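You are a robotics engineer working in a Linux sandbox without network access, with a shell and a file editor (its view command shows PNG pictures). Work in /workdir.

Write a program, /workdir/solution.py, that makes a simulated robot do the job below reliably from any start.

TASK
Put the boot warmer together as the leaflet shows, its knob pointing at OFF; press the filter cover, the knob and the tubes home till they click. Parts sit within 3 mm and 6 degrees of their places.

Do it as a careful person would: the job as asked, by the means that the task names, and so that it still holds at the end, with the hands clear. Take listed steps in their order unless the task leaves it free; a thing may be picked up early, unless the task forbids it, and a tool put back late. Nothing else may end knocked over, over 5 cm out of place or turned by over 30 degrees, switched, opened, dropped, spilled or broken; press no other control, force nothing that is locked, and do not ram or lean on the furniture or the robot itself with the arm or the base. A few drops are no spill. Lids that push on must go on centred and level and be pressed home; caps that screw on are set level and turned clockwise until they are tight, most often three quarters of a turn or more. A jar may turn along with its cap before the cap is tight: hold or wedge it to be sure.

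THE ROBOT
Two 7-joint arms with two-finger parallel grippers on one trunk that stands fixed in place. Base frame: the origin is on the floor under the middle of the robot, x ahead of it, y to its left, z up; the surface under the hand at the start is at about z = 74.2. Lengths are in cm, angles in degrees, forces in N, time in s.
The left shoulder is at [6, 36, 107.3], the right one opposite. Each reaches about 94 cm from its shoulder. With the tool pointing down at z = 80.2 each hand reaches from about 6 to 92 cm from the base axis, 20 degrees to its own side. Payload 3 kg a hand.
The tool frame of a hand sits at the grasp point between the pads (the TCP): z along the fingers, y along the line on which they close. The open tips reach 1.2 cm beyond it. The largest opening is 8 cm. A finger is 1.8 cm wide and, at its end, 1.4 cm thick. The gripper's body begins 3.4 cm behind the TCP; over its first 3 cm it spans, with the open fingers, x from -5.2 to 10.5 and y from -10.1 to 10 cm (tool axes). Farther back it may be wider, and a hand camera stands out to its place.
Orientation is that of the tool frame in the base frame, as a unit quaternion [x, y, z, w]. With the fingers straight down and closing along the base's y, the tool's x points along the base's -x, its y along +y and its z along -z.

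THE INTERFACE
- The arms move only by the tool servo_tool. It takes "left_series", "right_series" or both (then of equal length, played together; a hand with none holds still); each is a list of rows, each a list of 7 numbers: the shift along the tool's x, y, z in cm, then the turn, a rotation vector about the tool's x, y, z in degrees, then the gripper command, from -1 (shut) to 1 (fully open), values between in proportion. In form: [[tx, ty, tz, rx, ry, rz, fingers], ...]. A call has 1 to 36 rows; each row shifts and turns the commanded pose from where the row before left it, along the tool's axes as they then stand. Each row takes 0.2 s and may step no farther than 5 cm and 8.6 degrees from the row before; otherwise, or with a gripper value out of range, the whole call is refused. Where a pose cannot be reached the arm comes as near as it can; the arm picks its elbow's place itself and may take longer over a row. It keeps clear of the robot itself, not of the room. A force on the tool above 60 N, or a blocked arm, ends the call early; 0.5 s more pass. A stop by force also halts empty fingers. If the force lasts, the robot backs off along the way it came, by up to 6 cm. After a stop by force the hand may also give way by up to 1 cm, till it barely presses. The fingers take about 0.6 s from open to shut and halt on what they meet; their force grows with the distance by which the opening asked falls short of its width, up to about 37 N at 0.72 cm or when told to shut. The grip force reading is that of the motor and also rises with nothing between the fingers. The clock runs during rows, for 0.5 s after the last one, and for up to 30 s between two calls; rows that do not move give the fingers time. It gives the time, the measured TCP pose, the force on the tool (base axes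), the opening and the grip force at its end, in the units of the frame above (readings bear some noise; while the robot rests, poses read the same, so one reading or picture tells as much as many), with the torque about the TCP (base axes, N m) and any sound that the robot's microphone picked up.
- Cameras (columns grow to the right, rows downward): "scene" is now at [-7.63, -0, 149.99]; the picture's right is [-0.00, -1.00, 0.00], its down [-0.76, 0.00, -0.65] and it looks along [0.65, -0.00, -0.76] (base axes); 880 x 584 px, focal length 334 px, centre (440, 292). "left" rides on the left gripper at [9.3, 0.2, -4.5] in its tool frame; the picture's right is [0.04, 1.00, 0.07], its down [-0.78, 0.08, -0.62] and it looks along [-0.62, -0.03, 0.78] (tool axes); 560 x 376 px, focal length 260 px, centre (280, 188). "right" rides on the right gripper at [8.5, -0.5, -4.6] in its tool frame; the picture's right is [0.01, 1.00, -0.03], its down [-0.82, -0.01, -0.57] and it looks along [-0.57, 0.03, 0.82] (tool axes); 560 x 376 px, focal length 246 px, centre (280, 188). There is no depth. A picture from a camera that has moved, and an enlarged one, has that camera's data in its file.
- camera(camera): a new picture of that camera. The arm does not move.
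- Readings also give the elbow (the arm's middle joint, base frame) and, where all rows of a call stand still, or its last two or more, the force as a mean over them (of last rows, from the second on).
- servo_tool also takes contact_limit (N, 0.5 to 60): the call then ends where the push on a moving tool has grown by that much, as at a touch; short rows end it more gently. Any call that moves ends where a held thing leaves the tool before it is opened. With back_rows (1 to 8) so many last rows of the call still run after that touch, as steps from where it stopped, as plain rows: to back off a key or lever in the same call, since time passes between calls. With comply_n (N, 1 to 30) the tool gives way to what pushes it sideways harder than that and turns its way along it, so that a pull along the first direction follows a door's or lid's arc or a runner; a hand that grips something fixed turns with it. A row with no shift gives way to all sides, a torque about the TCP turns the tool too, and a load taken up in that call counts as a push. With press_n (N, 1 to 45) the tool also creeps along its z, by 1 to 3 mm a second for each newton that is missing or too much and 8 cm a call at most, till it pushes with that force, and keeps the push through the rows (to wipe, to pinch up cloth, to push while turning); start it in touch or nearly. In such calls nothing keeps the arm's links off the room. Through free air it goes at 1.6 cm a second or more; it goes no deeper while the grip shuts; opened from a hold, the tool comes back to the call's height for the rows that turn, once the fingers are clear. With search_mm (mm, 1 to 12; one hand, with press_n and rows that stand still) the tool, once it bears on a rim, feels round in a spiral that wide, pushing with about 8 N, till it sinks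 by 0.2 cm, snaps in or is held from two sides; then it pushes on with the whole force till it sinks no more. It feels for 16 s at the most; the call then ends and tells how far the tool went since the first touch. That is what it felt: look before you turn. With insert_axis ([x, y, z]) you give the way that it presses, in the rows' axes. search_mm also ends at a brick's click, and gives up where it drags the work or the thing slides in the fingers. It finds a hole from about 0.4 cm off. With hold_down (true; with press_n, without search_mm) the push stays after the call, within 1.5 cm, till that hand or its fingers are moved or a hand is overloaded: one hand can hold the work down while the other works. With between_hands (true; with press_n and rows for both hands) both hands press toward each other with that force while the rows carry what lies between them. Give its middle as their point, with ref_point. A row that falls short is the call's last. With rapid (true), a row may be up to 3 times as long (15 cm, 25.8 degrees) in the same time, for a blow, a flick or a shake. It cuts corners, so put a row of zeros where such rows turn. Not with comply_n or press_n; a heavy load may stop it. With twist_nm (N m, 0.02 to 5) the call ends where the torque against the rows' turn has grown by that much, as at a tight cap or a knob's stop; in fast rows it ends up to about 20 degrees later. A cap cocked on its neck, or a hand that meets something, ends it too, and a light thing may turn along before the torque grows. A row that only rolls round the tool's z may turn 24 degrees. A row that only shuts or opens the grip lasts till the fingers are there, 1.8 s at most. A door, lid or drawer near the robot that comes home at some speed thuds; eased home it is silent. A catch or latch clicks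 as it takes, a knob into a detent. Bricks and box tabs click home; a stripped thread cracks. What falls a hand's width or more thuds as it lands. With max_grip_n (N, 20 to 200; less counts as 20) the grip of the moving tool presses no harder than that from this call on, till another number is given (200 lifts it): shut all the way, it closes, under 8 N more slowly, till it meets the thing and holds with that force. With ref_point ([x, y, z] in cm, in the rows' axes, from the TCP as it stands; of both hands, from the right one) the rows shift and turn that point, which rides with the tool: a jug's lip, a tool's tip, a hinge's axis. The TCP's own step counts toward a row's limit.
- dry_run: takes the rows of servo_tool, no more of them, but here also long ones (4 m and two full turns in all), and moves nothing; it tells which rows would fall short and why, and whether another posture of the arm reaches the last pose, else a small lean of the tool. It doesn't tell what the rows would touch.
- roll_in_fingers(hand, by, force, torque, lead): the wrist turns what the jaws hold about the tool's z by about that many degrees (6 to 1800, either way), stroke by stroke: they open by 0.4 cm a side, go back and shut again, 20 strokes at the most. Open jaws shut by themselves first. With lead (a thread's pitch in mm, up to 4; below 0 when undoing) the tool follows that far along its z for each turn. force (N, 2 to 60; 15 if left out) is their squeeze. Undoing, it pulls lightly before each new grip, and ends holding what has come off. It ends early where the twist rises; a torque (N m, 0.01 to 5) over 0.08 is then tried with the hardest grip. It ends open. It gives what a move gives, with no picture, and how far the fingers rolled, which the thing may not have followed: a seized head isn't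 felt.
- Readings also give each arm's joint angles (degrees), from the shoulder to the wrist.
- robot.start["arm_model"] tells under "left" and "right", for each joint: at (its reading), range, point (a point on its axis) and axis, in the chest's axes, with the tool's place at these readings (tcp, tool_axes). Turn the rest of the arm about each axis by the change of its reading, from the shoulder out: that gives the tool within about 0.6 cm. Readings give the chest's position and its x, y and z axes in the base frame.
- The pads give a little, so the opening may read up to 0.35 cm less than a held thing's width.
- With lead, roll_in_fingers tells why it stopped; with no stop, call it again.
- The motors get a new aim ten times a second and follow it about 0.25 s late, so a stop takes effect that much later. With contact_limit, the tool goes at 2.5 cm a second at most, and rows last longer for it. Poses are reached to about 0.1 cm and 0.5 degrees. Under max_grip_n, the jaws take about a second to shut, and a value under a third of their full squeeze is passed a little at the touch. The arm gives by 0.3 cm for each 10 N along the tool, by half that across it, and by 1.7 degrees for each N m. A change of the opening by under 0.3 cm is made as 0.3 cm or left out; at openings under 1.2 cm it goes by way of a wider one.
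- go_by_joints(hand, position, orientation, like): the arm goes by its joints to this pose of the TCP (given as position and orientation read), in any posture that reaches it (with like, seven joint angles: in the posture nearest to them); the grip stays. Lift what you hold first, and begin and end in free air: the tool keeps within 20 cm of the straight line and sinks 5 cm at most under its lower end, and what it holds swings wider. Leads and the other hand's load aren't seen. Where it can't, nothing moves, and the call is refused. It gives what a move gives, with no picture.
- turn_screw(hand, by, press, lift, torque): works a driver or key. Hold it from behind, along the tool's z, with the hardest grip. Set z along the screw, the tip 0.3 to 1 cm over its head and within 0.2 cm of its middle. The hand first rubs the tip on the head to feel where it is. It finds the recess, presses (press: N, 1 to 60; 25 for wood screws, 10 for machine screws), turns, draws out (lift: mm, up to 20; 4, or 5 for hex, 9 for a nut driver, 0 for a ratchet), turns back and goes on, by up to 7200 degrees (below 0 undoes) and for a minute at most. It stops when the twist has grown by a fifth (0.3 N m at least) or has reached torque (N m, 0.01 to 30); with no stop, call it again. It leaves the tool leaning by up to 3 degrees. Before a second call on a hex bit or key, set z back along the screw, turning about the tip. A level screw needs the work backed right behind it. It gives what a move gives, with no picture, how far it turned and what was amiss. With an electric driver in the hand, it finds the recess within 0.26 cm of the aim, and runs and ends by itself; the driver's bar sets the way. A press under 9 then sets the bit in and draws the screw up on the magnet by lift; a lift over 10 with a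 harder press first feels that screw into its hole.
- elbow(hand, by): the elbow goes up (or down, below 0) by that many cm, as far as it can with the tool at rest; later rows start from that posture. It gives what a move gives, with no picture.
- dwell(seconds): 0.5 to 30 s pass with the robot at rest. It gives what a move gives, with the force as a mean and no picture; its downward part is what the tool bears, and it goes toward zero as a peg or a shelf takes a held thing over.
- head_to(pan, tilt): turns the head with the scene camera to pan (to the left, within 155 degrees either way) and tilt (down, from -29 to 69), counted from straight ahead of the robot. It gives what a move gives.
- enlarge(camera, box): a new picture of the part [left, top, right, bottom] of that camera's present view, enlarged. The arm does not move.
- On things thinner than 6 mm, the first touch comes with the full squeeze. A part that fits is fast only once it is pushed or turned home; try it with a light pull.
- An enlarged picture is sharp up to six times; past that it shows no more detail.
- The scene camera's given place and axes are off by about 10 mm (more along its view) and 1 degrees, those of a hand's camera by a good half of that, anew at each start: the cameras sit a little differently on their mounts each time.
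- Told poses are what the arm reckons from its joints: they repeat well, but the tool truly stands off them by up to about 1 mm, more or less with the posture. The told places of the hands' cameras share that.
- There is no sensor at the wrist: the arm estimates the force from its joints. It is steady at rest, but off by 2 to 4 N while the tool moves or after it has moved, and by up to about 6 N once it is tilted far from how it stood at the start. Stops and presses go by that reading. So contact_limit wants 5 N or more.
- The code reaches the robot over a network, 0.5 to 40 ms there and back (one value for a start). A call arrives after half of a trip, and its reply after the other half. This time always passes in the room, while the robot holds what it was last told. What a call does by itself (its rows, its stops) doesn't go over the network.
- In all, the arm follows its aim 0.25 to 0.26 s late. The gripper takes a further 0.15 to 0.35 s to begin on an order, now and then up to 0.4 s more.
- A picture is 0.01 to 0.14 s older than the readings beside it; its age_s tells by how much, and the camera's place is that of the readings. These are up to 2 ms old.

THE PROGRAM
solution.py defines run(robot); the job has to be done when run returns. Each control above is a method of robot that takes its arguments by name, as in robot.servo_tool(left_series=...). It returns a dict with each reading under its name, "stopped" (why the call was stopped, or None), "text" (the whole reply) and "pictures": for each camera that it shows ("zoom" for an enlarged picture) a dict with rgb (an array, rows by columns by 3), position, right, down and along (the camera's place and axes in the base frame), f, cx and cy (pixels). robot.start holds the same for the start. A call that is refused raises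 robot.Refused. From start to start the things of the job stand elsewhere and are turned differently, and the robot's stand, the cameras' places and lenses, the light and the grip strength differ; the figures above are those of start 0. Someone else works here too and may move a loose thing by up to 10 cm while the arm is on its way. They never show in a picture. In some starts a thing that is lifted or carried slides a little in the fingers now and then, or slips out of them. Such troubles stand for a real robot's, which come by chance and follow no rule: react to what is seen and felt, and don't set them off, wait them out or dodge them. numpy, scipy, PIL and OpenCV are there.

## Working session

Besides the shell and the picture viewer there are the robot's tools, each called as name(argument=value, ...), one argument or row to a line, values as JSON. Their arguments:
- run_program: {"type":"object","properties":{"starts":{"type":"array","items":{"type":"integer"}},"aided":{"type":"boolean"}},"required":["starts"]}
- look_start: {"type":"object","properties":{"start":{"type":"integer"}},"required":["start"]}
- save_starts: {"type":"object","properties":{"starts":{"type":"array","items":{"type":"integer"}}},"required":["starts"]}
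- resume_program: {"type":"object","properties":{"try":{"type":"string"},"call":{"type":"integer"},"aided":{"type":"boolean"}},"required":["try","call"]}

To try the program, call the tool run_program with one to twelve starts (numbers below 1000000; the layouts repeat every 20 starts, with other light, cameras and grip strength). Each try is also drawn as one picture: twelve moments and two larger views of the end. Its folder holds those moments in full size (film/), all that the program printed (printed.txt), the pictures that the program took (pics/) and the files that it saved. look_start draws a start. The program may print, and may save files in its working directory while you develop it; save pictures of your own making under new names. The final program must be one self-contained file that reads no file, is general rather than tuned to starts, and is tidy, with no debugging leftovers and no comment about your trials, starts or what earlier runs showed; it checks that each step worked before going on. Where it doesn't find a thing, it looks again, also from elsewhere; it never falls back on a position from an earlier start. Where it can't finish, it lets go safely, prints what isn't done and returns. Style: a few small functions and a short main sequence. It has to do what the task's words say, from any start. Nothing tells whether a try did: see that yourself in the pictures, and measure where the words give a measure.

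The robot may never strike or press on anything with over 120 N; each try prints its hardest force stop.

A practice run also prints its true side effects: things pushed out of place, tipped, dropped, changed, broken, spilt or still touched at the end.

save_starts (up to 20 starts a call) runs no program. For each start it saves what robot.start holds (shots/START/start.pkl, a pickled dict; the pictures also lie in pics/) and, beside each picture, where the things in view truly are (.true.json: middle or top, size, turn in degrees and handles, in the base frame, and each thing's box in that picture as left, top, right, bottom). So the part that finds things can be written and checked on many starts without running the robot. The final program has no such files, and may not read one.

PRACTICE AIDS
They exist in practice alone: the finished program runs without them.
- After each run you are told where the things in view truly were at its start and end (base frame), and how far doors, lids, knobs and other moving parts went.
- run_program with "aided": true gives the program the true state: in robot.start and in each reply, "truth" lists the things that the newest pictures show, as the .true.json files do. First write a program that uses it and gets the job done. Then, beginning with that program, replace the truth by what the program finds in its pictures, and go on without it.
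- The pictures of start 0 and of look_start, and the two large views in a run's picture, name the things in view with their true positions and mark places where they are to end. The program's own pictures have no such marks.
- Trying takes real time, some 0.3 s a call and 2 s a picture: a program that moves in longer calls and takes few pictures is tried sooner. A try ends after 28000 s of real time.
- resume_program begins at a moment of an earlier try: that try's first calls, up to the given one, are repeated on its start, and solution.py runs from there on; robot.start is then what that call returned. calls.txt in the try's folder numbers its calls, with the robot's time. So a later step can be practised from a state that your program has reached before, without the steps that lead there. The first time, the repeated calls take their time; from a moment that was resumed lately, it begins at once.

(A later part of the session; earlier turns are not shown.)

View /tmp/v.png

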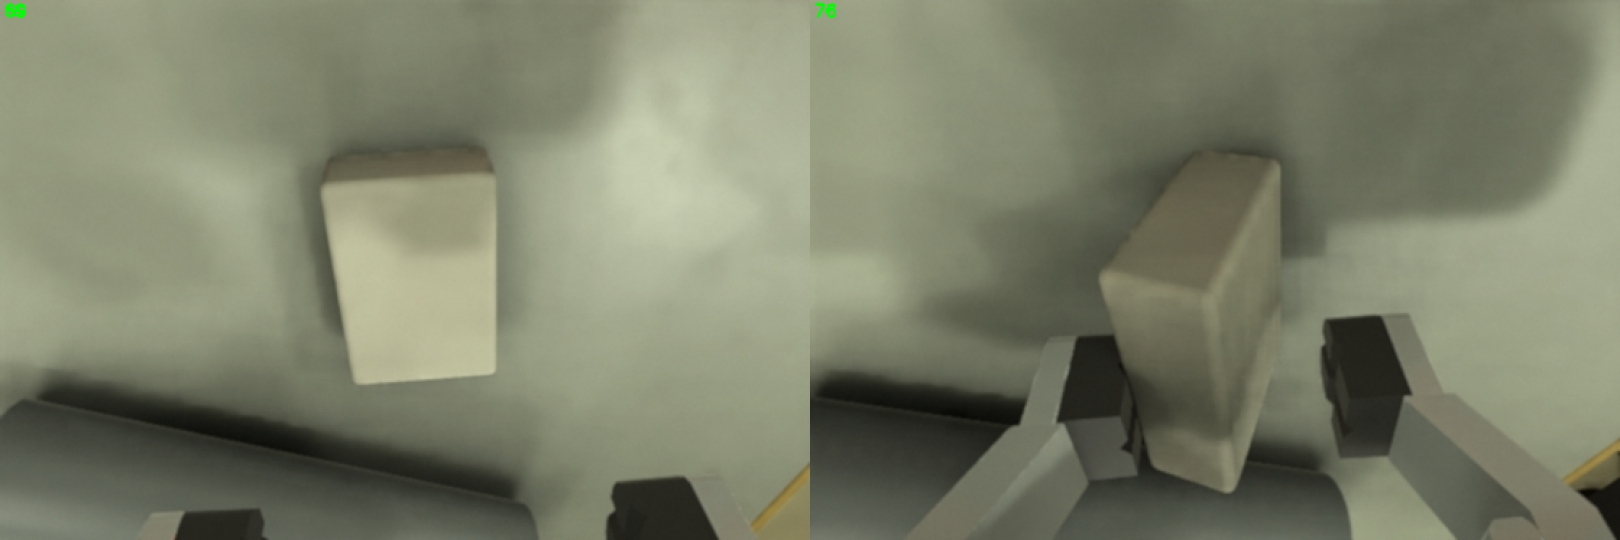

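```bash
cd /workdir && ls src && wc -l src/*.py && cat src/k_act.py
```

```text
a_geom.py
b_shapes.py
c_kit.py
d_view.py
e_find.py
f_kin.py
g_robot.py
h_bench.py
i_plan.py
j_survey.py
k_act.py
l_way.py
m_main.py
    92 src/a_geom.py
   101 src/b_shapes.py
    94 src/c_kit.py
   166 src/d_view.py
   228 src/e_find.py
    92 src/f_kin.py
   146 src/g_robot.py
   198 src/h_bench.py
   195 src/i_plan.py
   249 src/j_survey.py
   320 src/k_act.py
   182 src/l_way.py
    59 src/m_main.py
  2122 total
# ---------------------------------------------------------------- handling parts

SLID, SWUNG, ARCHED = (0.2, 0.2, 0.1, 0.1, 0.2, 0.2), (0.5, 0.2, 0.5, 0.5, 3, 0.5), (0.03, 0.15, 0.5, 5, 0.5, 2)
IN_PLACE = (0.5, 0.5, 0.03, 0.1, 0.1, 2)


def seen_closely(bench, part, view):
    """The support for the part at or near its place in a close view, and its pose."""
    kind, before = part.kind, part.pose
    spread = ON_TABLE if bench.is_on_table(part) else ADRIFT
    others = likeliest(kind, guesses(kind, RESTS[kind.name] + ODD_RESTS[kind.name], view, part.foot, 4), 4)
    found = [settled(kind, pose, view, spread) for pose in [before] + others]
    score, pose = best_of((score - 0.1 * (abs(tilt_of(pose) - tilt_of(before)) > 45), pose) for score, pose in found)
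    if (leaning := askew(kind, pose, view))[0] > max(score + 0.12, ENOUGH[kind.name]):
        score, pose = leaning
    return found[0] if found[0][0] > score - 0.03 else (score, nearest_alike(kind, pose, before))


def look_closely(bench, arm, part):
    """Measure the part from right above it, and tell the shift from where it was thought to be.
    A view that leaves out one of its ends does not tell how far along its axis it lies."""
    kind, before = part.kind, part.pose
    view = bench.unhidden(kind.clearest(arm.camera.look(part.body.grown(2.5).corners)), before, part)
    score, pose = seen_closely(bench, part, view)
    cut_off, abreast = share_shown(kind, pose, view) < 0.9, pose @ shift(z=(inverse(pose) @ before)[2, 3])
    if cut_off and support(kind, abreast, view) > score - 0.25:
        pose = abreast
    if score > LIKELY and distance(before, pose) < 2 and norm(turn_between(before, pose)) < 10:
        part.pose = pose
        return pose @ inverse(before)
    bench.refuted.append(copy.copy(part))
    if score <= LIKELY:
        part.stale = True
    elif cut_off:
        park(arm, bench.obstacles())
        bench.parts.remove(part)
        look_down(bench, Thing(kind, pose).foot)
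    else:
        part.pose = pose
    raise Trouble(f"the {kind.name} does not lie as it was seen")


def squared(kind, hold):
    """The hold once the shutting fingers have centred the part and squared it to their pads."""
    across = hold[1, :3]
    face = unit(across * [1, 1, 0]) if kind.round and abs(across[2]) < 0.7 else across.round()
    return shift(y=-hold[1, 3]) @ hold @ turn(*np.degrees(np.cross(face, across)))


def clasp(arm, part, width):
    arm.grip(0, max_grip_n=200 if part.kind.name in CLICKING else 20)
    if abs(arm.width - width) > 0.8:
        raise Trouble(f"the fingers missed the {part.kind.name}")
    arm.load, arm.hold = part, squared(part.kind, inverse(arm.pose) @ part.pose)


def squeeze_lightly(arm, width):
    """Shut the fingers to just under this width; tell whether what is between them gave."""
    squeeze = 0.16
    for _ in range(4):
        arm.grip(width + 0.25, max_grip_n=200)
        arm.grip(width - squeeze, rows=6)
        give = width - arm.width
        if 0.11 < give < 0.27 or give < squeeze - 0.14:
            break
        squeeze += 0.04 * (give < squeeze)
    return give > 0.06


def pinch(arm, felt, width):
    """Lift the felt a little in a pinch so light that it only arches, and see that it hangs level.
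    On its back it does not give until it is lifted, and then it sags, so it is taken lower down."""
    arches = squeeze_lightly(arm, width)
    if not arches:
        arm.grip(width + 0.5)
        arm.feel(shift(*(1 - felt.kind.size[2]) * felt.face_up[:3, 2]) @ arm.pose, step=0.15)
        squeeze_lightly(arm, width)
    start = arm.pose
    hold = inverse(start) @ felt.face_up @ shift(z=0.4 if arches else -0.55)
    arm.load, arm.hold = felt, squared(felt.kind, hold)
    arm.follow([raised(start, 1.3)], step=0.4)
    try:
        measure_hold(arm, arm.camera.look(felt.body.grown(2).corners))
    except Trouble:
        arm.follow([start], step=0.4)
        raise


def pick(bench, plan):
    arm, part = plan.pick.arm, plan.part
    go_to(bench, plan.pick, HOVER, opening=plan.width + SLACK)
    tool = look_closely(bench, arm, part) @ plan.pick.tool
    try:
        arm.move(raised(tool, HOVER - 1))
        if arm.feel(tool, step=0.5, force=8) and not arm.is_at(tool, 0.3):
            raise Trouble(f"the hand met something over the {part.kind.name}")
        (pinch if part.buckles else clasp)(arm, part, plan.width)
        bench.parts.remove(part)
    except Trouble:
        arm.load, part.stale = None, True
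        bench.refuted += [part] * (arm.width < 1)
        arm.grip(max(plan.width + SLACK, arm.width + RELEASE))
        raise
    finally:
        arm.move(raised(tool, HOVER))


def firm_hold(kind, hold, view):
    """How a part sits in the shut fingers, in which it may have slid, swung or rolled: the support and the hold."""
    slips = [shift(x, 0, z) for x in (-0.8, 0, 0.8) for z in (-0.6, 0, 0.8)]
    slips += [turn(y=angle) for angle in (-20, -10, 10, 20)]
    kept = refined(kind, hold, view, SLID)
    others = [refined(kind, slip @ hold, view, SWUNG) for slip in slips]
    found = [(edge_support(kind, other, view) - 0.1 - 0.05 * distance(other, hold), other) for other in others]
    score, hold = best_of([(edge_support(kind, kept, view), kept)] + found)
    rolled, marked = aimed(kind, hold, view) if kind.name == "knob" else (hold, False)
    return score, rolled if marked and norm(turn_between(hold, rolled)) > 3.5 else hold


def light_hold(felt, hold, view):
    """The same for the pinched felt, by its flat end. How far it has ridden up is left out, unless that is too far."""
    end, up = felt.end(hold[0, 0]), hold[:3, 2] * -np.sign(hold[2, 2])
    others = [refined(end, shift(*rise * up) @ hold, view, ARCHED, (0.4, 0.3, 0.2, 0.1))
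              for rise in np.arange(-1.6, 1.7, 0.4)]
    score, seen = best_of((edge_support(end, other, view) - 0.05 * distance(other, shift(*up / 2) @ hold), other)
                          for other in others)
    rise = (place_of(seen) - place_of(hold)) @ up
    level = -0.6 < rise < 1.2 and norm(turn_between(hold, seen)) < 8
    pale = view.sample(view.project(apply(seen, felt.inner_points)), view.coloured((-2, 2), COLOURS["felt"][1])).mean()
    return score * level * (pale > 0.75), shift(*-rise * up) @ seen


def measure_hold(arm, view):
    measure = light_hold if arm.load.buckles else firm_hold
    score, hold = measure(arm.load.kind, arm.hold, view.at(inverse(arm.pose) @ view.pose))
    if score < LIKELY:
        raise Trouble(f"the {arm.load.kind.name} does not sit well in the fingers")
    arm.hold = hold


def seat_in_view(bench, seat, view):
    """The seat's pose as a hand's view shows it, or None."""
    carrier, found = bench.carrier(seat), []
    if share_shown(carrier.kind, carrier.pose, view) < 0.2:
        return None
    for rough in (np.eye(4), followed([carrier], view, 1.5)):
        if carrier is bench.base:
            found.append(bench.base_motion(view, rough, IN_PLACE))
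        else:
            pose = refined(carrier.kind, rough @ carrier.pose, view, IN_PLACE)
            found.append((edge_support(carrier.kind, pose, view), pose @ inverse(carrier.pose)))
    score, motion = best_of(found)
    return motion @ bench.seat_pose(seat) if score > SURE else None


def nearest_alike(kind, goal, pose):
    """Of the poses in which the part sits as in the goal, the one that is turned least from this pose."""
    return min(goal @ kind.symmetries(), key=lambda alike: norm(turn_between(pose, alike)))


def base_in_place(bench, arm, held):
    """Whether the scene camera, looking past the arm, sees the base where it was. If the arm hides it, it counts
    as in place only under a tube, over which the hand's camera cannot be expected to see it."""
    (middles,), radii = arm_spheres(arm.kinematics, arm.joints[None], hand_spheres(arm.width))
    joints = arm.kinematics.forward(arm.joints)[1]
    links = [np.vstack([ball(joints[k], 11), ball(joints[k + 2], 9)]) for k in (1, 3)]
    view = bench.scene.look(bench.base.corners).past([held.corners, *links, *map(ball, middles, radii + 0.7)])
    if share_shown(bench.base.kind, bench.base.pose, view) < 0.35:
        return held.kind.name == "tube"
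    score, motion = bench.base_motion(view)
    return score > SURE and bench.base.displacement(motion) < 0.3


def aim(bench, arm, seat, trusting):
    """Bring the held part over the seat and measure both in one picture. The tool's pose for letting go,
    or None if the seat does not show and its known place is not to be trusted."""
    kind, target = arm.load.kind, seat_target(bench, seat)
    rim = ball(place_of(bench.on_base(seat.spot, seat.rim)), 4)
    carry(bench, arm, target)
    for _ in range(3):
        held = Thing(kind, arm.pose @ arm.hold)
        view = arm.camera.look(np.vstack([held.body.grown(1).corners, rim]))
        measure_hold(arm, view)
        held.pose = arm.pose @ arm.hold
        goal = seat_in_view(bench, seat, view.past([held.corners]))
        if goal is None:
            goal = seat_in_view(bench, seat, arm.camera.look(bench.carrier(seat).corners).past([held.corners]))
        if goal is None and not (trusting := trusting or base_in_place(bench, arm, held)):
            return None
        goal = raised(bench.seat_pose(seat) if goal is None else goal, bench.slide(seat))
        tool = nearest_alike(kind, goal, held.pose) @ inverse(arm.hold)
        if arm.is_at(raised(tool, target.hover), 0.7):
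            break
        arm.move(raised(tool, target.hover))
    return tool


def lower_into(bench, arm, seat, tool):
    """Feel the part down into its seat. If it comes to stand on the rim, bear on it lightly, and then search round.
    The knob cannot be turned once it has clicked, so it is not pressed home before its pointer is checked."""
    def way_left():
        return arm.pose[2, 3] - tool[2, 3]

    depth, on_rim = bench.depth(seat), False
    arm.move(raised(tool, depth + 1.3))
    touched = arm.feel(raised(tool, -0.1), step=0.25)
    for manner in ({}, {"search_mm": 4}):
        if touched and way_left() > 0.58 * depth and seat.name != "felt":
            arm.press(10, **manner)
            on_rim = way_left() > depth - 0.2
    if not on_rim and seat.name in ("cover", "tube"):
        arm.press(20, comply_n=7)
    if on_rim or way_left() > max(0.58 * depth, 1.1):
        raise Trouble(f"the {seat.name} does not go in")


def press_home(bench, part):
    """Press on the part's top with the fingertips, harder and harder, till it clicks."""
    clicks, opening, obstacles = bench.link.clicks, CLICKING[part.kind.name], bench.obstacles(part)
    top = raised(part.pose, part.kind.middle[2] + FINGERTIPS)
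    tools = [top @ pointing_down(yaw, pitch) for yaw in range(0, 360, 15) for pitch in (-20, 0, 20)]
    station = cheapest(either_arm(bench, obstacles, tools, opening))
    part.presses += 1
    if not station:
        raise Trouble(f"no hand gets onto the {part.kind.name} to press it")
    arm = station.arm
    go_to(bench, station, 3.5, opening)
    if arm.feel(raised(station.tool, -0.5)):
        for force in (30, 45):
            if bench.link.clicks == clicks:
                arm.press(force, comply_n=7)
        if bench.link.clicks == clicks:
            arm.move(raised(station.tool, 1.5))
            arm.feel(raised(station.tool, -2.5), step=0.12, force=50)
    part.clicked = bench.link.clicks > clicks
    arm.move(raised(station.tool, HOVER))


def check(bench, part, strict):
    """Look whether a part that was let go sits in its seat, and press it home if it has yet to click.
    Unless strict, one that looks only a little off is left so and reported, so that the rest can be fitted."""
    name, (score, pose) = part.kind.name, sighted(bench, part.seat)
    skew = norm(turn_between(part.pose, pose)[:3 if len(part.kind.symmetries()) < 5 else 2])
    misfit = max(distance(pose, part.pose) / (0.6 if name in ("felt", "cover") else 0.95),
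                 skew / (8 if name == "nozzle" else 5))
    sits = score > LIKELY and misfit < 1
    if not (sits or part.clicked or (not strict and score > SURE and misfit < 2)):
        part.seat, part.pose, part.stale = None, pose, score < LIKELY
        raise Trouble(f"the {name} does not sit right")
    if name in CLICKING and not part.clicked and part.presses < 3:
        press_home(bench, part)
        return
    part.checked = True
    if not sits:
        bench.doubts.append(f"the {name} does not look as if it sat right")
    elif name in CLICKING and not part.clicked:
        bench.doubts.append(f"the {name} sits in its place, but was not heard to click")


def carry(bench, arm, target):
    """Bring the held part over the target."""
    station = placings(arm, [arm.hold], arm.width, target)[0]
    if not station:
        raise Trouble(f"the {arm.load.kind.name} cannot be brought to its place as it is held")
    go_to(bench, station, target.hover)
    return station


def fit(bench, arm, seat):
    """Put the held part into this seat. If the base is not seen where it was, look round for it first."""
    kind, clicks = arm.load.kind, bench.link.clicks
    tool = aim(bench, arm, seat, trusting=False)
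    if tool is None:
        look_round(bench)
        tool = aim(bench, arm, seat, trusting=True)
    hover = seat_target(bench, seat).hover
    if not attempt(lower_into, bench, arm, seat, tool) and arm.load:
        arm.move(raised(tool, hover))
        raise Trouble(f"the {seat.name} has to be taken anew")
    part = Thing(kind, bench.seat_pose(seat), seat)
    part.clicked = bench.link.clicks > clicks
    bench.parts.append(part)
    if arm.load:
        arm.let_go()
    arm.move(raised(arm.pose, hover))


def set_down(bench, arm, target):
    part, tool = arm.load, carry(bench, arm, target).tool
    underside = apply(tool @ arm.hold, part.kind.corners)[:, 2].min()
    arm.feel(raised(tool, bench.centre[2] - underside - 0.3), step=0.4)
    part.pose = arm.pose @ arm.hold
    part.pose = part.kind.resting(part.pose, np.r_[place_of(part.pose)[:2], bench.centre[2]])
    arm.let_go()
    bench.parts.append(part)
    arm.move(raised(tool, target.hover))


def pushed_by(plan):
    """The motion that a push gives its thing."""
    return shift(*plan.way - 0.6 * unit(plan.way))


def push(bench, plan):
    """Push the thing from its side, or bear lightly on it and roll it if the fingertips come down on its top."""
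    arm, start, force = plan.start.arm, plan.start.tool, 45
    go_to(bench, plan.start, HOVER, plan.opening)
    if plan.part is not bench.base:
        start, force = look_closely(bench, arm, plan.part) @ start, 20
    first = raised(arm.pose, -0.3) if arm.feel(start) else start
    blocked = not arm.is_at(start, 1.1) or arm.follow([first, shift(*plan.way) @ first], step=0.3, contact_limit=force)
    if plan.part is bench.base and not blocked:
        bench.move_base(pushed_by(plan))
        arm.move(pushed_by(plan) @ first)
    arm.move(raised(arm.pose, HOVER))
    plan.part.stale = True
    if blocked:
        raise Trouble(f"the hand met something as it pushed the {plan.part.kind.name}")
```

```bash
cd /workdir && cat src/i_plan.py && cat dev/e60.py && cat dev/mkresume.py && cat build.sh
```

```text
# ---------------------------------------------------------------- planning

HOVER, ALOFT = 6.5, 14
Station = namedtuple("Station", "cost arm tool joints")
Target = namedtuple("Target", "goals obstacles hover seat")
Transfer = namedtuple("Transfer", "cost part width pick target")


def robot_bodies(arm):
    """What the arm has to keep clear of on the robot: its own foot and the other arm, parked."""
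    shoulder, mirror = arm.kinematics.shoulder, [1, -1, 1]
    return [Body(shift(*shoulder - 25 * UP), np.array([13, 13, 25]), True),
            Body(shift(*shoulder * mirror), np.array([15, 15, 45]), True),
            Body(shift(*place_of(arm.parking) * mirror + 15 * UP), np.array([14, 14, 19]), True)]


def clearances(arm, obstacles, joints, on_tool, offsets=(0,)):
    """For each posture and each sphere on the arm: its least gap to anything while it is shifted by these offsets."""
    middles, radii = arm_spheres(arm.kinematics, joints, on_tool)
    return np.min([least_gaps(obstacles + robot_bodies(arm), middles + offset) for offset in offsets], axis=0) - radii


def stations(arm, obstacles, tools, opening, ways=(HOVER * UP,)):
    """For each tool pose: what it costs the arm to work there and along these ways from there, and its posture."""
    _, first, back = np.unique(np.round(tools, 2).reshape(-1, 16) + 0.0, axis=0, return_index=True, return_inverse=True)
    goals = np.array(tools)[first]
    joints, reached = arm.kinematics.solve(goals)
    for way in ways:
        reached &= arm.kinematics.solve(shift(*way) @ goals, joints)[1]
    offsets = np.vstack([subdivided([0 * way, way], step=2.5) for way in ways])
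    gaps = clearances(arm, obstacles, joints, hand_spheres(opening), offsets)
    lean = np.arccos(np.clip(-goals[:, 2, 2], -1, 1))
    cost = (2 * lean + 3 * lean ** 2 + 0.3 * np.sum(np.maximum(1.5 - gaps, 0) ** 2, axis=1)
            + arm.kinematics.strain(joints) + np.where(reached & (gaps.min(axis=1) > 0.1), 0, np.inf))
    return [Station(cost[k], arm, tool, joints[k]) for tool, k in zip(tools, back.ravel())]


def either_arm(bench, obstacles, tools, opening):
    return (option for arm in bench.arms for option in stations(arm, obstacles, tools, opening))


def workable(options):
    return sorted((option for option in options if option.cost < np.inf), key=lambda option: option.cost)


def cheapest(options):
    return next(iter(workable(options)), None)


def heading_of(part):
    """The yaw of a lying part's axis, or of an upright part's length."""
    return yaw_of(part.pose if part.upright else part.pose @ turn(y=90))


def grasps(part, cramped):
    """The tool poses that can take the part, under the width that it has between the fingers.
    Those for a cramped place grip higher up and lean in more ways. A slanting part is taken by its upper end."""
    kind, axes = part.kind, part.pose[:3, :3]
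    if part.buckles:
        tops = [part.face_up @ turn(z=yaw) @ shift(0.35, 0, kind.middle[2] + 0.3) for yaw in (0, 180)]
        return {kind.size[1]: [top @ pointing_down(0, pitch) for top in tops for pitch in np.arange(-30, 31, 7.5)]}
    height, middle = kind.half_extent(axes[2]), shift(*place_of(part.pose)) @ turn(z=heading_of(part))
    tips = max(0.35 - height, height - 3.7) if part.upright else max(height * kind.flat - 4, -1.1)
    tips += cramped * (0.8 if kind.name == "cover" else 0.5)
    yaws = range(0, 360, 15 if kind.round and part.upright else 90)
    rolls = np.linspace(-14, 14, 5) / norm(axes[:2, 2]) if cramped and not (kind.flat or part.upright) else [0]
    spins, found = [part.pose @ turn(z=roll) @ inverse(part.pose) for roll in rolls], {}
    for yaw, pitch, spin in itertools.product(yaws, np.arange(-30, 46, 7.5 if cramped else 15), spins):
        frame = middle @ turn(z=yaw)
        width, lengthwise = 2 * kind.half_extent(frame[:3, 1] @ axes), np.sign(round(2 * frame[:3, 0] @ axes[:, 2]))
        level = tips + (np.abs(turn(y=pitch)[2, :3]) @ [0.9, 0, 1.2] if part.upright else 1.2)
        to_end = axes[:, 2] * lengthwise * max(kind.middle[2] - 2.2, 0) * (not part.upright)
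        ends = [np.sign(pitch)] if abs(pitch) > 15 else [-1, 0, 1]
        ends = ends if abs(to_end[2]) < 0.2 * norm(to_end) else [np.sign(to_end[2])]
        if width < OPEN - 1:
            found.setdefault(round(width, 1), []).extend(
                spin @ shift(*end * to_end) @ frame @ shift(z=level) @ pointing_down(0, pitch) for end in ends)
    return found


def picks(bench, part, tiers=(False, True)):
    """The part's widths, each with stations from which one arm can take it across that width."""
    for cramped, arm in itertools.product(tiers, bench.arms):
        for width, tools in grasps(part, cramped).items():
            if found := workable(stations(arm, bench.obstacles(part), tools, min(width + SLACK, OPEN))):
                yield width, found


def seat_target(bench, seat):
    goals = raised(bench.seat_pose(seat), bench.slide(seat)) @ bench.kinds[seat.name].symmetries()
    beneath = [part for part in bench.fitted if part.seat.spot == seat.spot]
    return Target(goals, bench.obstacles(*beneath), bench.depth(seat) + 4.5, seat)


def table_target(bench, part, height=0):
    goals = raised(part.pose, height) @ part.kind.symmetries(pointer_counts=tilt_of(part.pose) < 10)
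    return Target(goals, bench.obstacles(), HOVER, None)


def placings(arm, holds, width, target):
    """For each way to hold a part, the best station that brings it to the target with no finger under it, or None."""
    tools = target.goals @ inverse(np.array(holds))[:, None]
    owners, columns = np.nonzero((tools[..., 2, 2] < 0.1) & (np.abs(tools[..., 2, 1]) < 0.8))
    if not len(owners):
        return [None] * len(holds)
    found = stations(arm, target.obstacles, tools[owners, columns], width + RELEASE, (target.hover * UP,))
    return [cheapest(found[k] for k in np.flatnonzero(owners == owner)) for owner in range(len(holds))]


def pinches_blind(bench, part, pick):
    """Whether the part needs a pinch, which has to be watched, and the base is in the way of the hand's camera."""
    return part.buckles and sight_gap(bench.base_bodies(), pick.tool @ pick.arm.camera.mount, part.foot) < 0.5


def transfer(bench, part, targets):
    """The best way to bring the part to one of the targets, or None. After setbacks, other ways get a chance."""
    options, chance = [], np.random.default_rng(bench.setbacks)
    for cramped in (False, True):
        for (width, found), target in itertools.product(picks(bench, part, [cramped]), targets):
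            ends = placings(found[0].arm, [inverse(pick.tool) @ part.pose for pick in found], width, target)
            extras = 5 * cramped + 5 * max(bench.setbacks - 1, 0) * chance.random(len(found))
            extras += [3 * pinches_blind(bench, part, pick) for pick in found]
            options += [Transfer(pick.cost + end.cost + extra, part, width, pick, target)
                        for pick, end, extra in zip(found, ends, extras) if end]
        if options and cheapest(options).cost < 12:
            break
    return cheapest(options)


def route(arm, obstacles, joints):
    """The postures along the lowest way to these joint angles that keeps clear of the obstacles."""
    on_tool = hand_spheres(arm.width)
    if arm.load:
        on_tool = np.vstack([on_tool, np.insert(apply(arm.hold, arm.load.kind.inner_points), 3, 0.5, axis=1)])
    lifted = []
    for end in (arm.joints, joints):
        pose = arm.kinematics.forward(end)[0]
        back = unit((arm.kinematics.shoulder - place_of(pose)) * [1, 1, 0])
        lifts = [shift(*up * UP + inward * back) @ pose for up, inward in ((6, 0), (13, 0), (22, 0), (14, 9), (28, 14))]
        lifted.append([end, *arm.kinematics.solve(lifts, end)[0]])
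    options = []
    for i, j in sorted(itertools.product(range(6), repeat=2), key=sum):
        path = subdivided([arm.joints, lifted[0][i], lifted[1][j], joints], [2, 2, 1.5, 1.5, 1, 1, 1], 6)
        gaps = clearances(arm, obstacles, path, on_tool).min(axis=1)
        gone = np.cumsum(np.r_[0, norm(np.diff(path, axis=0))])
        wanted = np.minimum(np.minimum(gaps[0] + 0.05 * gone, gaps[-1] + 0.05 * (gone[-1] - gone)) - 0.3, 3)
        options.append(((gaps - wanted).min(), path))
        if options[-1][0] > 0:
            break
    return best_of(options)[1]


def travel(station, obstacles, height=0):
    """Bring the arm to the station, or to this height above it, in a posture in which it can work there."""
    arm, goal = station.arm, raised(station.tool, height)
    (joints, joints_aloft), _ = arm.kinematics.solve([goal, raised(goal, ALOFT)], station.joints)
    path = route(arm, obstacles, joints)
    if arm.follow([*arm.kinematics.forward(path[1:-1])[0], goal]):
        raise Trouble(f"the {arm.hand} arm was stopped on its way")
    working, reached = arm.kinematics.solve([station.tool], arm.joints)
    if not (arm.is_at(goal, 3) and reached[0] and clearances(arm, obstacles, working, np.zeros((0, 4))).min() > -1):
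        arm.follow([raised(arm.pose, ALOFT)])
        arm.go_by_joints(joints_aloft)
    arm.move(goal)


def park(arm, obstacles):
    """Take the arm up and aside, out of the scene camera's view, elbow and all."""
    if not arm.is_at(arm.parking, 1):
        (joints,), _ = arm.kinematics.solve([arm.parking])
        travel(Station(0, arm, arm.parking, joints), obstacles)
        if np.abs(arm.joints - joints).max() > 30:
            attempt(arm.go_by_joints, joints)


def go_to(bench, station, height=0, opening=None, obstacles=None):
    """Park the other arm, set the fingers and travel to the station."""
    obstacles = obstacles or bench.obstacles()
    for arm in bench.arms:
        if arm is not station.arm:
            park(arm, obstacles)
    if opening:
        station.arm.opening = min(opening, OPEN)
    travel(station, obstacles, height)


def viewpoints(arm, obstacles, point, ranges, asides=(0,)):
    """The stations from which the arm's camera has the point at these ranges, so far aside in its picture."""
    tools = []
    for yaw, pitch, away, aside in itertools.product(range(0, 360, 30), (-25, 0, 35), ranges, asides):
        sight = apply(arm.camera.mount, away * unit(np.array([aside, -0.1, 1])))
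        tools.append(shift(*point) @ pointing_down(yaw, pitch) @ shift(*-sight))
    return workable(stations(arm, obstacles, tools, OPEN, ways=(-2 * UP,)))




def run(robot):
    np.set_printoptions(precision=2, suppress=True, linewidth=200)
    link = Link(robot); arm = Arm(link, "left"); kind = Kind("felt", 1.139); shots = []
    last = {}
    def felt(keep=None):
        r = link.call("camera", camera="left")
        if keep:
            im = r["pictures"]["left"]["rgb"][60:330, 130:430, ::-1].copy(); cv2.putText(im, keep, (4, 16), 0, .5, (0, 255, 0), 2); shots.append(im)
        t = [t for t in r["truth"] if t["name"] == "felt filter"]
        if t: last.update(t[0])
        return last
    width = kind.size[1]
    for lower, squeeze in [(0.77, 0.16), (0.77, 0.16), (0.77, 0.3), (0.4, 0.16), (0.4, 0.3), (0, 0.3), (0.77, 0.1), (0.77, 0.45), (0.6, 0.2), (0.6, 0.2)]:
        t = felt()
        if t["tilt"] < 170: print("not on back", t["tilt"]); break
        z0 = t["centre"][2]
        tools = [shift(*t["centre"]) @ turn(z=t["yaw"] + yaw) @ shift(0.35, 0, kind.middle[2] + 0.3 - lower) @ pointing_down(0) for yaw in (0, 180)]
        tool = min(tools, key=lambda p: norm(turn_between(p, arm.pose)))
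        arm.opening = width + SLACK
        arm.move(raised(tool, 4)); arm.feel(tool, step=0.4, force=8)
        out = [f"z{arm.pose[2, 3] - z0:.2f}"]
        arm.grip(width + 0.25, max_grip_n=200); z = arm.pose[2, 3]
        arm.grip(width - squeeze, rows=6); out.append(f"rise {arm.pose[2, 3] - z:.2f} give {width - arm.width:.2f}")
        s = arm.follow([raised(tool, 1.3)], step=0.4); t = felt(f"{lower} {squeeze}")
        out.append(f"{'LEFT' if s else ''} give {width - arm.width:.2f} rel {apply(inverse(arm.pose), np.array(t['centre']))} up {t['centre'][2] - z0:.2f} t{t['tilt']}")
        s = arm.follow([raised(tool, 2.5), shift(4, 0, 2.5) @ tool, raised(tool, 2.5)]); t = felt("up")
        out.append(f"{'LEFT' if s else ''} rel {apply(inverse(arm.pose), np.array(t['centre']))} up {t['centre'][2] - z0:.2f} t{t['tilt']} size {t.get('size')}")
        arm.follow([raised(tool, 0.8)], step=0.4); arm.grip(width + 0.7); arm.grip(width + SLACK); arm.move(raised(tool, 5))
        print(lower, squeeze, " | ".join(out))
    while len(shots) % 6: shots.append(shots[0] * 0)
    cv2.imwrite("mine.png", np.vstack([np.hstack(shots[i:i + 6]) for i in range(0, len(shots), 6)]))
# mkresume.py RUN n : writes dev/e52.py, which restores what the program knew at that look round
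from t9 import *
import base64
run,n=sys.argv[1],int(sys.argv[2]); b=state(run,n); L=log(run)
e=[e for e in L if e['n']==n and e['tag']=='round'][0]
S=dict(base=e['base'],scale=e['scale'],parts=e['parts'],leaflets=e['leaflets'],layout=b.layout,footing=b.footing,cams={x['cam']:(x['cor'],x['tone']) for x in L})
open('/workdir/dev/e52.py','w').write(f'''

def get_bearings(b):
    import base64
    S = _pk.loads(base64.b64decode({base64.b64encode(pickle.dumps(S))!r}))
    _S['bench'] = b; b.set_base(S['base'], S['scale']); b.layout, b.footing = S['layout'], S['footing']
    b.parts = [Thing(b.kinds[n], p, None if s is None else SEATS[s]) for n, p, s in S['parts']]
    for p in b.fitted: p.checked = p.clicked = True
    b.leaflets = [Body(*x) for x in S['leaflets']]
    for c in [b.scene] + [a.camera for a in b.arms]: c.correction, c.table_tone = S['cams'][c.name]
    look_round(b)
''')
#!/bin/bash
cd /workdir; cat src/*.py $@ > solution.py; python3 -m pyflakes solution.py 2>/dev/null | head; python3 -c "import ast;ast.parse(open('solution.py').read())"; wc -l solution.py
```

```bash
cd /workdir && cat src/g_robot.py && cat src/l_way.py && cat src/m_main.py
```

```text
# ---------------------------------------------------------------- the robot

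class Trouble(Exception):
    """A step did not work; looking again and trying anew may help."""


def attempt(step, *arguments, **options):
    """Do a step; tell whether it went through, and print why if it did not."""
    try:
        step(*arguments, **options)
    except Trouble as trouble:
        print(f"Setback: {trouble}.")
        return False
    return True


class Link:
    """The connection to the robot, with its latest readings and a count of the clicks heard."""

    def __init__(self, robot):
        self.robot, self.readings, self.clicks = robot, dict(robot.start), 0

    def call(self, control, **arguments):
        try:
            reply = getattr(self.robot, control)(**arguments)
        except self.robot.Refused as why:
            raise Trouble(f"{control} was refused: {why}") from why
        self.readings.update(reply)
        self.clicks += bool(re.search("heard:.*(snap|click)", reply["text"]))
        return reply


class Camera:
    """The scene camera, or the one that rides on an arm."""

    def __init__(self, link, name, arm=None):
        self.link, self.name, self.arm = link, name, arm
        self.whole = View(link.call("camera", camera=name)["pictures"][name])
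        self.mount = inverse(self.carrier()) @ self.whole.pose
        self.correction, self.table_tone = np.eye(4), 0

    def carrier(self):
        return self.arm.pose if self.arm else np.eye(4)

    def picture(self, points):
        """A picture, enlarged as far as these points stay in it."""
        size = self.whole.size
        pixels = np.clip(self.whole.at(self.carrier() @ self.mount @ self.correction).project(points), 0, size)
        half = size * max(np.max(np.ptp(pixels, axis=0) / size), 1 / 6) / 2
        middle = np.clip((pixels.min(axis=0) + pixels.max(axis=0)) / 2, half, size - half)
        box = [int(round(value)) for value in np.r_[middle - half, middle + half]]
        return self.link.call("enlarge", camera=self.name, box=box)["pictures"]["zoom"]

    def look(self, points):
        view = View(self.picture(points), self.correction, self.table_tone)
        return view.past(apply(self.arm.pose, hand_bodies(self.arm.width))) if self.arm else view


class Arm:
    """One arm with its gripper and camera. `load` is the part that it holds, `hold` its pose in the tool's frame."""

    def __init__(self, link, hand):
        self.link, self.hand = link, hand
        chest = shift(*link.readings["chest position"])
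        chest[:3, :3] = np.transpose(link.readings["chest axes"])
        self.kinematics = Kinematics(link.readings["arm_model"][hand], chest)
        side = np.sign(self.kinematics.shoulder[1])
        self.parking = shift(*self.kinematics.shoulder + [30, 16 * side, 7]) @ pointing_down(20 * side)
        self.opening, self.load, self.hold = OPEN, None, None
        self.camera = Camera(link, hand, self)

    @property
    def pose(self):
        pose = shift(*self.link.readings[f"{self.hand}_position"])
        pose[:3, :3] = Rotation.from_quat(self.link.readings[f"{self.hand}_orientation"]).as_matrix()
        return pose

    @property
    def joints(self):
        return np.array(self.link.readings[f"{self.hand}_joint angles"])

    @property
    def width(self):
        return self.link.readings[f"{self.hand}_grip_width"]

    @property
    def force(self):
        return norm(self.link.readings[f"{self.hand}_ft_force"])

    def servo(self, steps, **options):
        """Play these rows with the present opening; tell why they were stopped, if they were."""
        rows = [[*map(float, step), 2 * float(self.opening) / OPEN - 1] for step in steps]
        for first in range(0, len(rows), 36):
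            series = {f"{self.hand}_series": rows[first:first + 36]}
            stopped = self.link.call("servo_tool", **series, **options)["stopped"]
            if self.load and ("left the tool" in (stopped or "") or self.width < 1):
                part, self.load = self.load, None
                self.grip(self.opening, rows=8)
                self.load = part if self.width > self.opening + 1 else None
                raise Trouble(f"the {part.kind.name} slipped")
            if stopped:
                return stopped
        return None

    def follow(self, poses, step=3.5, **options):
        steps = []
        for start, end in zip([self.pose, *poses], poses):
            twist = turn_between(start, end)
            count = int(max(distance(start, end) / step, norm(twist) / 8)) + 1
            way = (place_of(end) - place_of(start)) / count
            steps += [np.r_[way @ (start @ turn(*twist * k / count))[:3, :3], twist / count] for k in range(count)]
        return self.servo(steps, **options)

    def is_at(self, goal, within):
        return distance(self.pose, goal) < within and norm(turn_between(self.pose, goal)) < 6 * within

    def move(self, goal):
        """Go straight to the goal, and put right what is left of the way unless something holds the hand back."""
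        for _ in range(3):
            if self.is_at(goal, 0.25) or self.follow([goal], step=1.5) or self.force > 12:
                break
        if not self.is_at(goal, 0.4):
            raise Trouble(f"the {self.hand} arm did not get to its goal")

    def feel(self, goal, step=0.3, force=6):
        """Go slowly toward the goal; tell whether a touch ended the move."""
        return bool(self.follow([goal], step, contact_limit=force))

    def press(self, force, **options):
        """Push straight down."""
        self.servo(np.zeros((12, 6)), press_n=force, insert_axis=(-self.pose[2, :3]).tolist(), **options)

    def grip(self, opening, rows=2, **options):
        self.opening = min(opening, OPEN)
        self.servo(np.zeros((rows, 6)), **options)

    def let_go(self):
        self.load = None
        self.grip(self.width + RELEASE)

    def go_by_joints(self, joints):
        goal = self.kinematics.forward(joints)[0]
        self.link.call("go_by_joints", hand=self.hand, position=place_of(goal).tolist(), like=joints.tolist(),
                       orientation=Rotation.from_matrix(goal[:3, :3]).as_quat().tolist())


# ---------------------------------------------------------------- making way

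NEAR, PATIENCE = 25, 4
Push = namedtuple("Push", "cost part opening start way")


def fitting(bench, parts, seats):
    """The best transfer of one of these parts to one of these seats, or None."""
    targets = [seat_target(bench, seat) for seat in seats]
    return cheapest(plan for part in parts if (plan := transfer(bench, part, targets)))


def fits_in_its_turn(bench, part):
    """Whether the part can be brought to its seat with room to spare, once the parts before it are fitted."""
    seats = [seat for seat in bench.open_seats() if seat.name == part.kind.name]
    for seat in seats:
        later = bench.supposing(filled=set(SEATS[:SEATS.index(seats[-1]) + 1]) - {seat})
        wary = later.supposing()
        wary.clutter = bench.clutter + [body.grown(1.2) for body in bench.leaflets + [t.body for t in later.fitted]]
        on_top = part.kind.name == "nozzle" and part.upright
        if not any(picks(wary, part)) or not (on_top or fitting(later, [part], [seat])):
            return False
    return True


def free_spots(bench, part, count=8):
    """The most open places of the table."""
    spots = np.array([spot for spot in square(bench.centre, WORK_RADIUS, 2) if bench.has_footing(spot, 2.5)])
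    room = least_gaps(bench.clutter + bench.bodies(part), spots + UP) - 0.05 * norm(spots - bench.centre)
    for _ in range(count):
        if room.max() > 2:
            yield spots[room.argmax()]
            room[norm(spots - spots[room.argmax()]) < 8] = 0


def resting_places(bench, part):
    """The part as it could be set down elsewhere. An overturned one is leant so that it tips onto its next face."""
    kind = part.kind
    tipping = [(turn(*axis * (100 if part.upright else 38)), 360) for axis in np.eye(3)[:2 - kind.round]]
    lying = [] if kind.flat or part.upright else ODD_RESTS[kind.name]
    rests = tipping if part.overturned else RESTS[kind.name] + lying
    for spot, (rest, period) in itertools.product(free_spots(bench, part), rests):
        for yaw in range(0, 360 if kind.name == "knob" else max(period, 1), 45):
            moved = Thing(kind, kind.resting(turn(z=yaw) @ rest, spot))
            if least_gaps(bench.clutter + bench.bodies(part), moved.corners).min() > 1.5:
                yield moved


def removal(bench, part, wanted):
    """A transfer of the part to a spot from which it can be fitted, out of the wanted part's way, or None."""
    for moved in resting_places(bench, part) if any(picks(bench, part)) else []:
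        out_of_the_way = part is wanted or distance(moved.pose, wanted.pose) > NEAR
        plan = out_of_the_way and transfer(bench, part, [table_target(bench.supposing(part), moved)])
        if plan and (part.overturned or fits_in_its_turn(bench.supposing(part, moved), moved)):
            return plan
    return None


def pushes_from(bench, part, starts, opening, direction):
    """The pushes in this direction, ever longer, that can begin at one of these stations."""
    others, corners = bench.clutter + bench.bodies(part), part.corners[::5]
    room, margin = min(0.3, least_gaps(others, corners).min() - 0.1), 8 if part is bench.base else 0.3
    for way in np.outer([3, 4.5, 7, 11, 16, 21], direction):
        swept = corners + subdivided([0 * way, way], step=2)[1:, None]
        if least_gaps(others, swept).min() < room or not bench.has_footing(place_of(part.pose) + way, margin):
            break
        starts, ways = workable(starts), (way, way + HOVER * UP)
        starts = [option for arm in bench.arms if (tools := [start.tool for start in starts if start.arm is arm])
                  for option in stations(arm, bench.obstacles(part), tools, opening, ways)]
        if start := cheapest(starts):
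            yield Push(start.cost + norm(way) / 3, part, opening, start, way)


def pushes(bench, part, slant=0):
    """The ways to push a part along or across its length, or at this slant to that, with the fingertips."""
    heading = heading_of(part) + slant
    along, across, _ = axes = turn(z=heading)[:3, :3].T
    half_length, half_width, half_height = (part.kind.half_extent(axis @ part.pose[:3, :3]) for axis in axes)
    opening = float(np.clip(half_length - 1.5, NARROW, OPEN))
    sides = (along, half_length + opening / 2 + 2.8, [0]), (across, half_width + 1.4, [-opening / 2, 0, opening / 2])
    for sign, (axis, reach, offsets) in itertools.product((1, -1), sides):
        behind = place_of(part.pose) - sign * axis * reach
        tools = [shift(*behind + offset * along + level * UP) @ pointing_down(heading + yaw, pitch)
                 for offset, level, yaw, pitch
                 in itertools.product(offsets, (0.8, half_height + 0.2), (90, 270), range(-24, 25, 6))]
        yield from pushes_from(bench, part, either_arm(bench, bench.obstacles(), tools, opening), opening, sign * axis)


def strokes(bench, part):
    """The ways to roll a lying round part, by a short stroke of a fingertip over its top."""
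    axis, (radius, _, half_length) = part.pose[:3, 2], part.kind.size / 2
    leans = [pointing_down(yaw, pitch) @ turn(x=roll)
             for yaw, pitch, roll in itertools.product(range(0, 360, 15), range(-45, 61, 15), (-20, 0, 20))]
    on_tip = [lean @ shift(*np.sign(lean[2, :3].round(2)) * [0.8, NARROW / 2 + 1.2, FINGERTIPS]) for lean in leans]
    for across in np.outer([1, -1], unit(np.cross(axis, UP))):
        top = place_of(part.pose) + (radius - 0.8) * UP - 0.5 * across
        tools = [shift(*top + share * half_length * axis) @ lean for share in (-0.75, 0, 0.75) for lean in on_tip]
        starts = either_arm(bench, bench.obstacles(part), tools, NARROW)
        yield from itertools.islice(pushes_from(bench, part, starts, NARROW, across), 2)


def after_push(bench, plan):
    """The bench and the part as they would be after this push."""
    moved = Thing(plan.part.kind, pushed_by(plan) @ plan.part.pose)
    return bench.supposing(plan.part, moved), moved


def freeing_push(bench, part):
    """The first of one or two pushes after which the part can be taken, or None."""
    firsts = workable(pushes(bench, part)) if np.ptp(part.corners[:, 2]) < 5 else []
    singles = ((plan, after_push(bench, plan)) for plan in firsts)
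    pairs = ((plan, after_push(state[0], then)) for plan in firsts for state in [after_push(bench, plan)]
             for then in pushes(*state) if abs(unit(then.way) @ unit(plan.way)) < 0.5)
    if any(picks(bench, part)):
        return next((plan for plan, state in singles if fits_in_its_turn(*state)), None)
    return next((plan for plan, state in itertools.chain(singles, pairs) if any(picks(*state))), None)


def jostle(bench, part):
    """A push into the open, so that the part comes to lie otherwise: flat, if it stands on edge. Or None."""
    def merit(plan):
        room = least_gaps(bench.clutter + bench.bodies(part), part.corners[::5] + plan.way).min()
        return min(room, 5 if part.kind.flat else 10) + 20 * abs(unit(plan.way) @ part.pose[:3, 2])

    if part.kind.flat:
        plans = [plan for slant in (0, 30, 60) for plan in pushes(bench, part, slant)]
    else:
        plans = [] if part.upright else strokes(bench, part)
    return cheapest(plan._replace(cost=plan.cost - merit(plan)) for plan in plans)


def base_pushes(bench, opening=6):
    """The ways to push the base a short way, with both fingertips against one of its sides."""
    for yaw, half in zip(range(0, 360, 90), np.tile(bench.base.kind.size[:2] / 2, 2)):
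        side = bench.on_base((0, 0), DECK - 1) @ turn(z=yaw) @ shift(-half - 1.7)
        tools = [side @ pointing_down(about, pitch) for about in (0, 180) for pitch in range(-45, 46, 15)]
        starts = either_arm(bench, bench.obstacles(), tools, opening)
        yield from itertools.islice(pushes_from(bench, bench.base, starts, opening, side[:3, 0]), 4)


def base_asides(bench, part):
    """The pushes of the base, each with the bench as it would be then: first those that leave the part most room."""
    found = []
    for plan in base_pushes(bench) if bench.is_on_table(part) else []:
        later = copy.copy(bench)
        later.base, later.parts = copy.copy(bench.base), bench.loose() + list(map(copy.copy, bench.fitted))
        later.move_base(pushed_by(plan))
        found.append((plan, later))
    return sorted(found, key=lambda pair: pair[0].cost - distance(pair[1].base.pose, part.pose))


def remedies(bench, wanted):
    """Plans, or None for each that cannot be made, that bring this part nearer to being taken: the best first."""
    near = sorted((part for part in bench.loose() if 0 < distance(part.pose, wanted.pose) < NEAR),
                  key=lambda part: distance(part.pose, wanted.pose))
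    if bench.setbacks >= PATIENCE or (wanted.kind.name == "felt" and not wanted.upright):
        yield jostle(bench, wanted)
    yield removal(bench, wanted, wanted)
    yield from (removal(bench, part, wanted) for part in near if any(picks(bench.supposing(part), wanted)))
    yield freeing_push(bench, wanted)
    yield from (removal(bench, part, wanted) for part in near)
    if bench.setbacks and not any(picks(bench, wanted)):
        asides = base_asides(bench, wanted)
        yield from (plan for plan, later in asides if any(picks(later, wanted)))
        yield jostle(bench, wanted)
        yield from (plan for plan, later in asides if freeing_push(later, wanted) or jostle(later, wanted))


def make_way(bench, parts):
    """Move one thing so that one of these parts can be brought to its seat, or else have another look at them."""
    plan = next((plan for part in parts for plan in remedies(bench, part) if plan), None)
    if isinstance(plan, Push):
        push(bench, plan)
    elif plan:
        pick(bench, plan)
        set_down(bench, plan.pick.arm, plan.target)
    else:
        bench.parts = [part for part in bench.parts if part not in parts]
        look_from_above(bench, *{part.kind.name for part in parts})
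        raise Trouble(f"no way was found to take the {parts[0].kind.name}")


# ---------------------------------------------------------------- the job

ROUNDS = 20


def next_move(bench, strict):
    """Check the part that was fitted last, or fit the leaflet's next one, or do one thing that this needs first."""
    if unchecked := [part for part in bench.fitted if not part.checked]:
        return check(bench, unchecked[0], strict)
    seats = bench.next_seats()
    name = seats[0].name
    look_from_above(bench, *bench.kinds)
    if not bench.loose(name):
        bench.refuted.clear()
        raise Trouble(f"no {name} is to be seen")
    if strict and name == "tube" and len(seats) == 2:
        if shut_in := [part for part in bench.loose() if not fits_in_its_turn(bench, part)]:
            return make_way(bench, shut_in)
    plan = fitting(bench, bench.loose(name), seats)
    if not plan or bench.setbacks == PATIENCE + 1:
        return make_way(bench, bench.loose(name))
    pick(bench, plan)
    return fit(bench, plan.pick.arm, plan.target.seat)


def empty_hands(bench):
    """Set down whatever a hand still holds: where it lay, if it lay squarely, or else on a free spot."""
    for arm in bench.arms:
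        if part := arm.load:
            lay_squarely = bench.is_on_table(part) and abs(wrap(tilt_of(part.pose), 90)) < 12
            places = [part] * bool(lay_squarely) + list(resting_places(bench, part))
            targets = (table_target(bench, place, height) for height in (0, 1, 3) for place in places)
            if target := next((target for target in targets if placings(arm, [arm.hold], arm.width, target)[0]), None):
                set_down(bench, arm, target)


def fit_next(bench):
    """Tell whether one more part could be fitted."""
    before = bench.progress()
    for round_ in range(ROUNDS):
        went_well = attempt(next_move, bench, round_ < ROUNDS // 2)
        bench.setbacks = 0 if went_well else bench.setbacks + 1
        if bench.progress() > before:
            return True
        attempt(empty_hands, bench)
        attempt(look_round, bench)
    return False


def run(robot):
    bench = Bench(robot)
    if not any(attempt(get_bearings, bench) for _ in range(3)):
        print("Not done: the base could not be located, so nothing was fitted.")
        return
    while bench.progress() < len(SEATS) and fit_next(bench):
        pass
    done = [part.seat for part in bench.fitted if part.checked]
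    faults = bench.doubts + [f"a {seat.name} is not fitted" for seat in SEATS if seat not in done]
    print(f"Not done: {'; '.join(faults)}." if faults else "The boot warmer is put together.")
```

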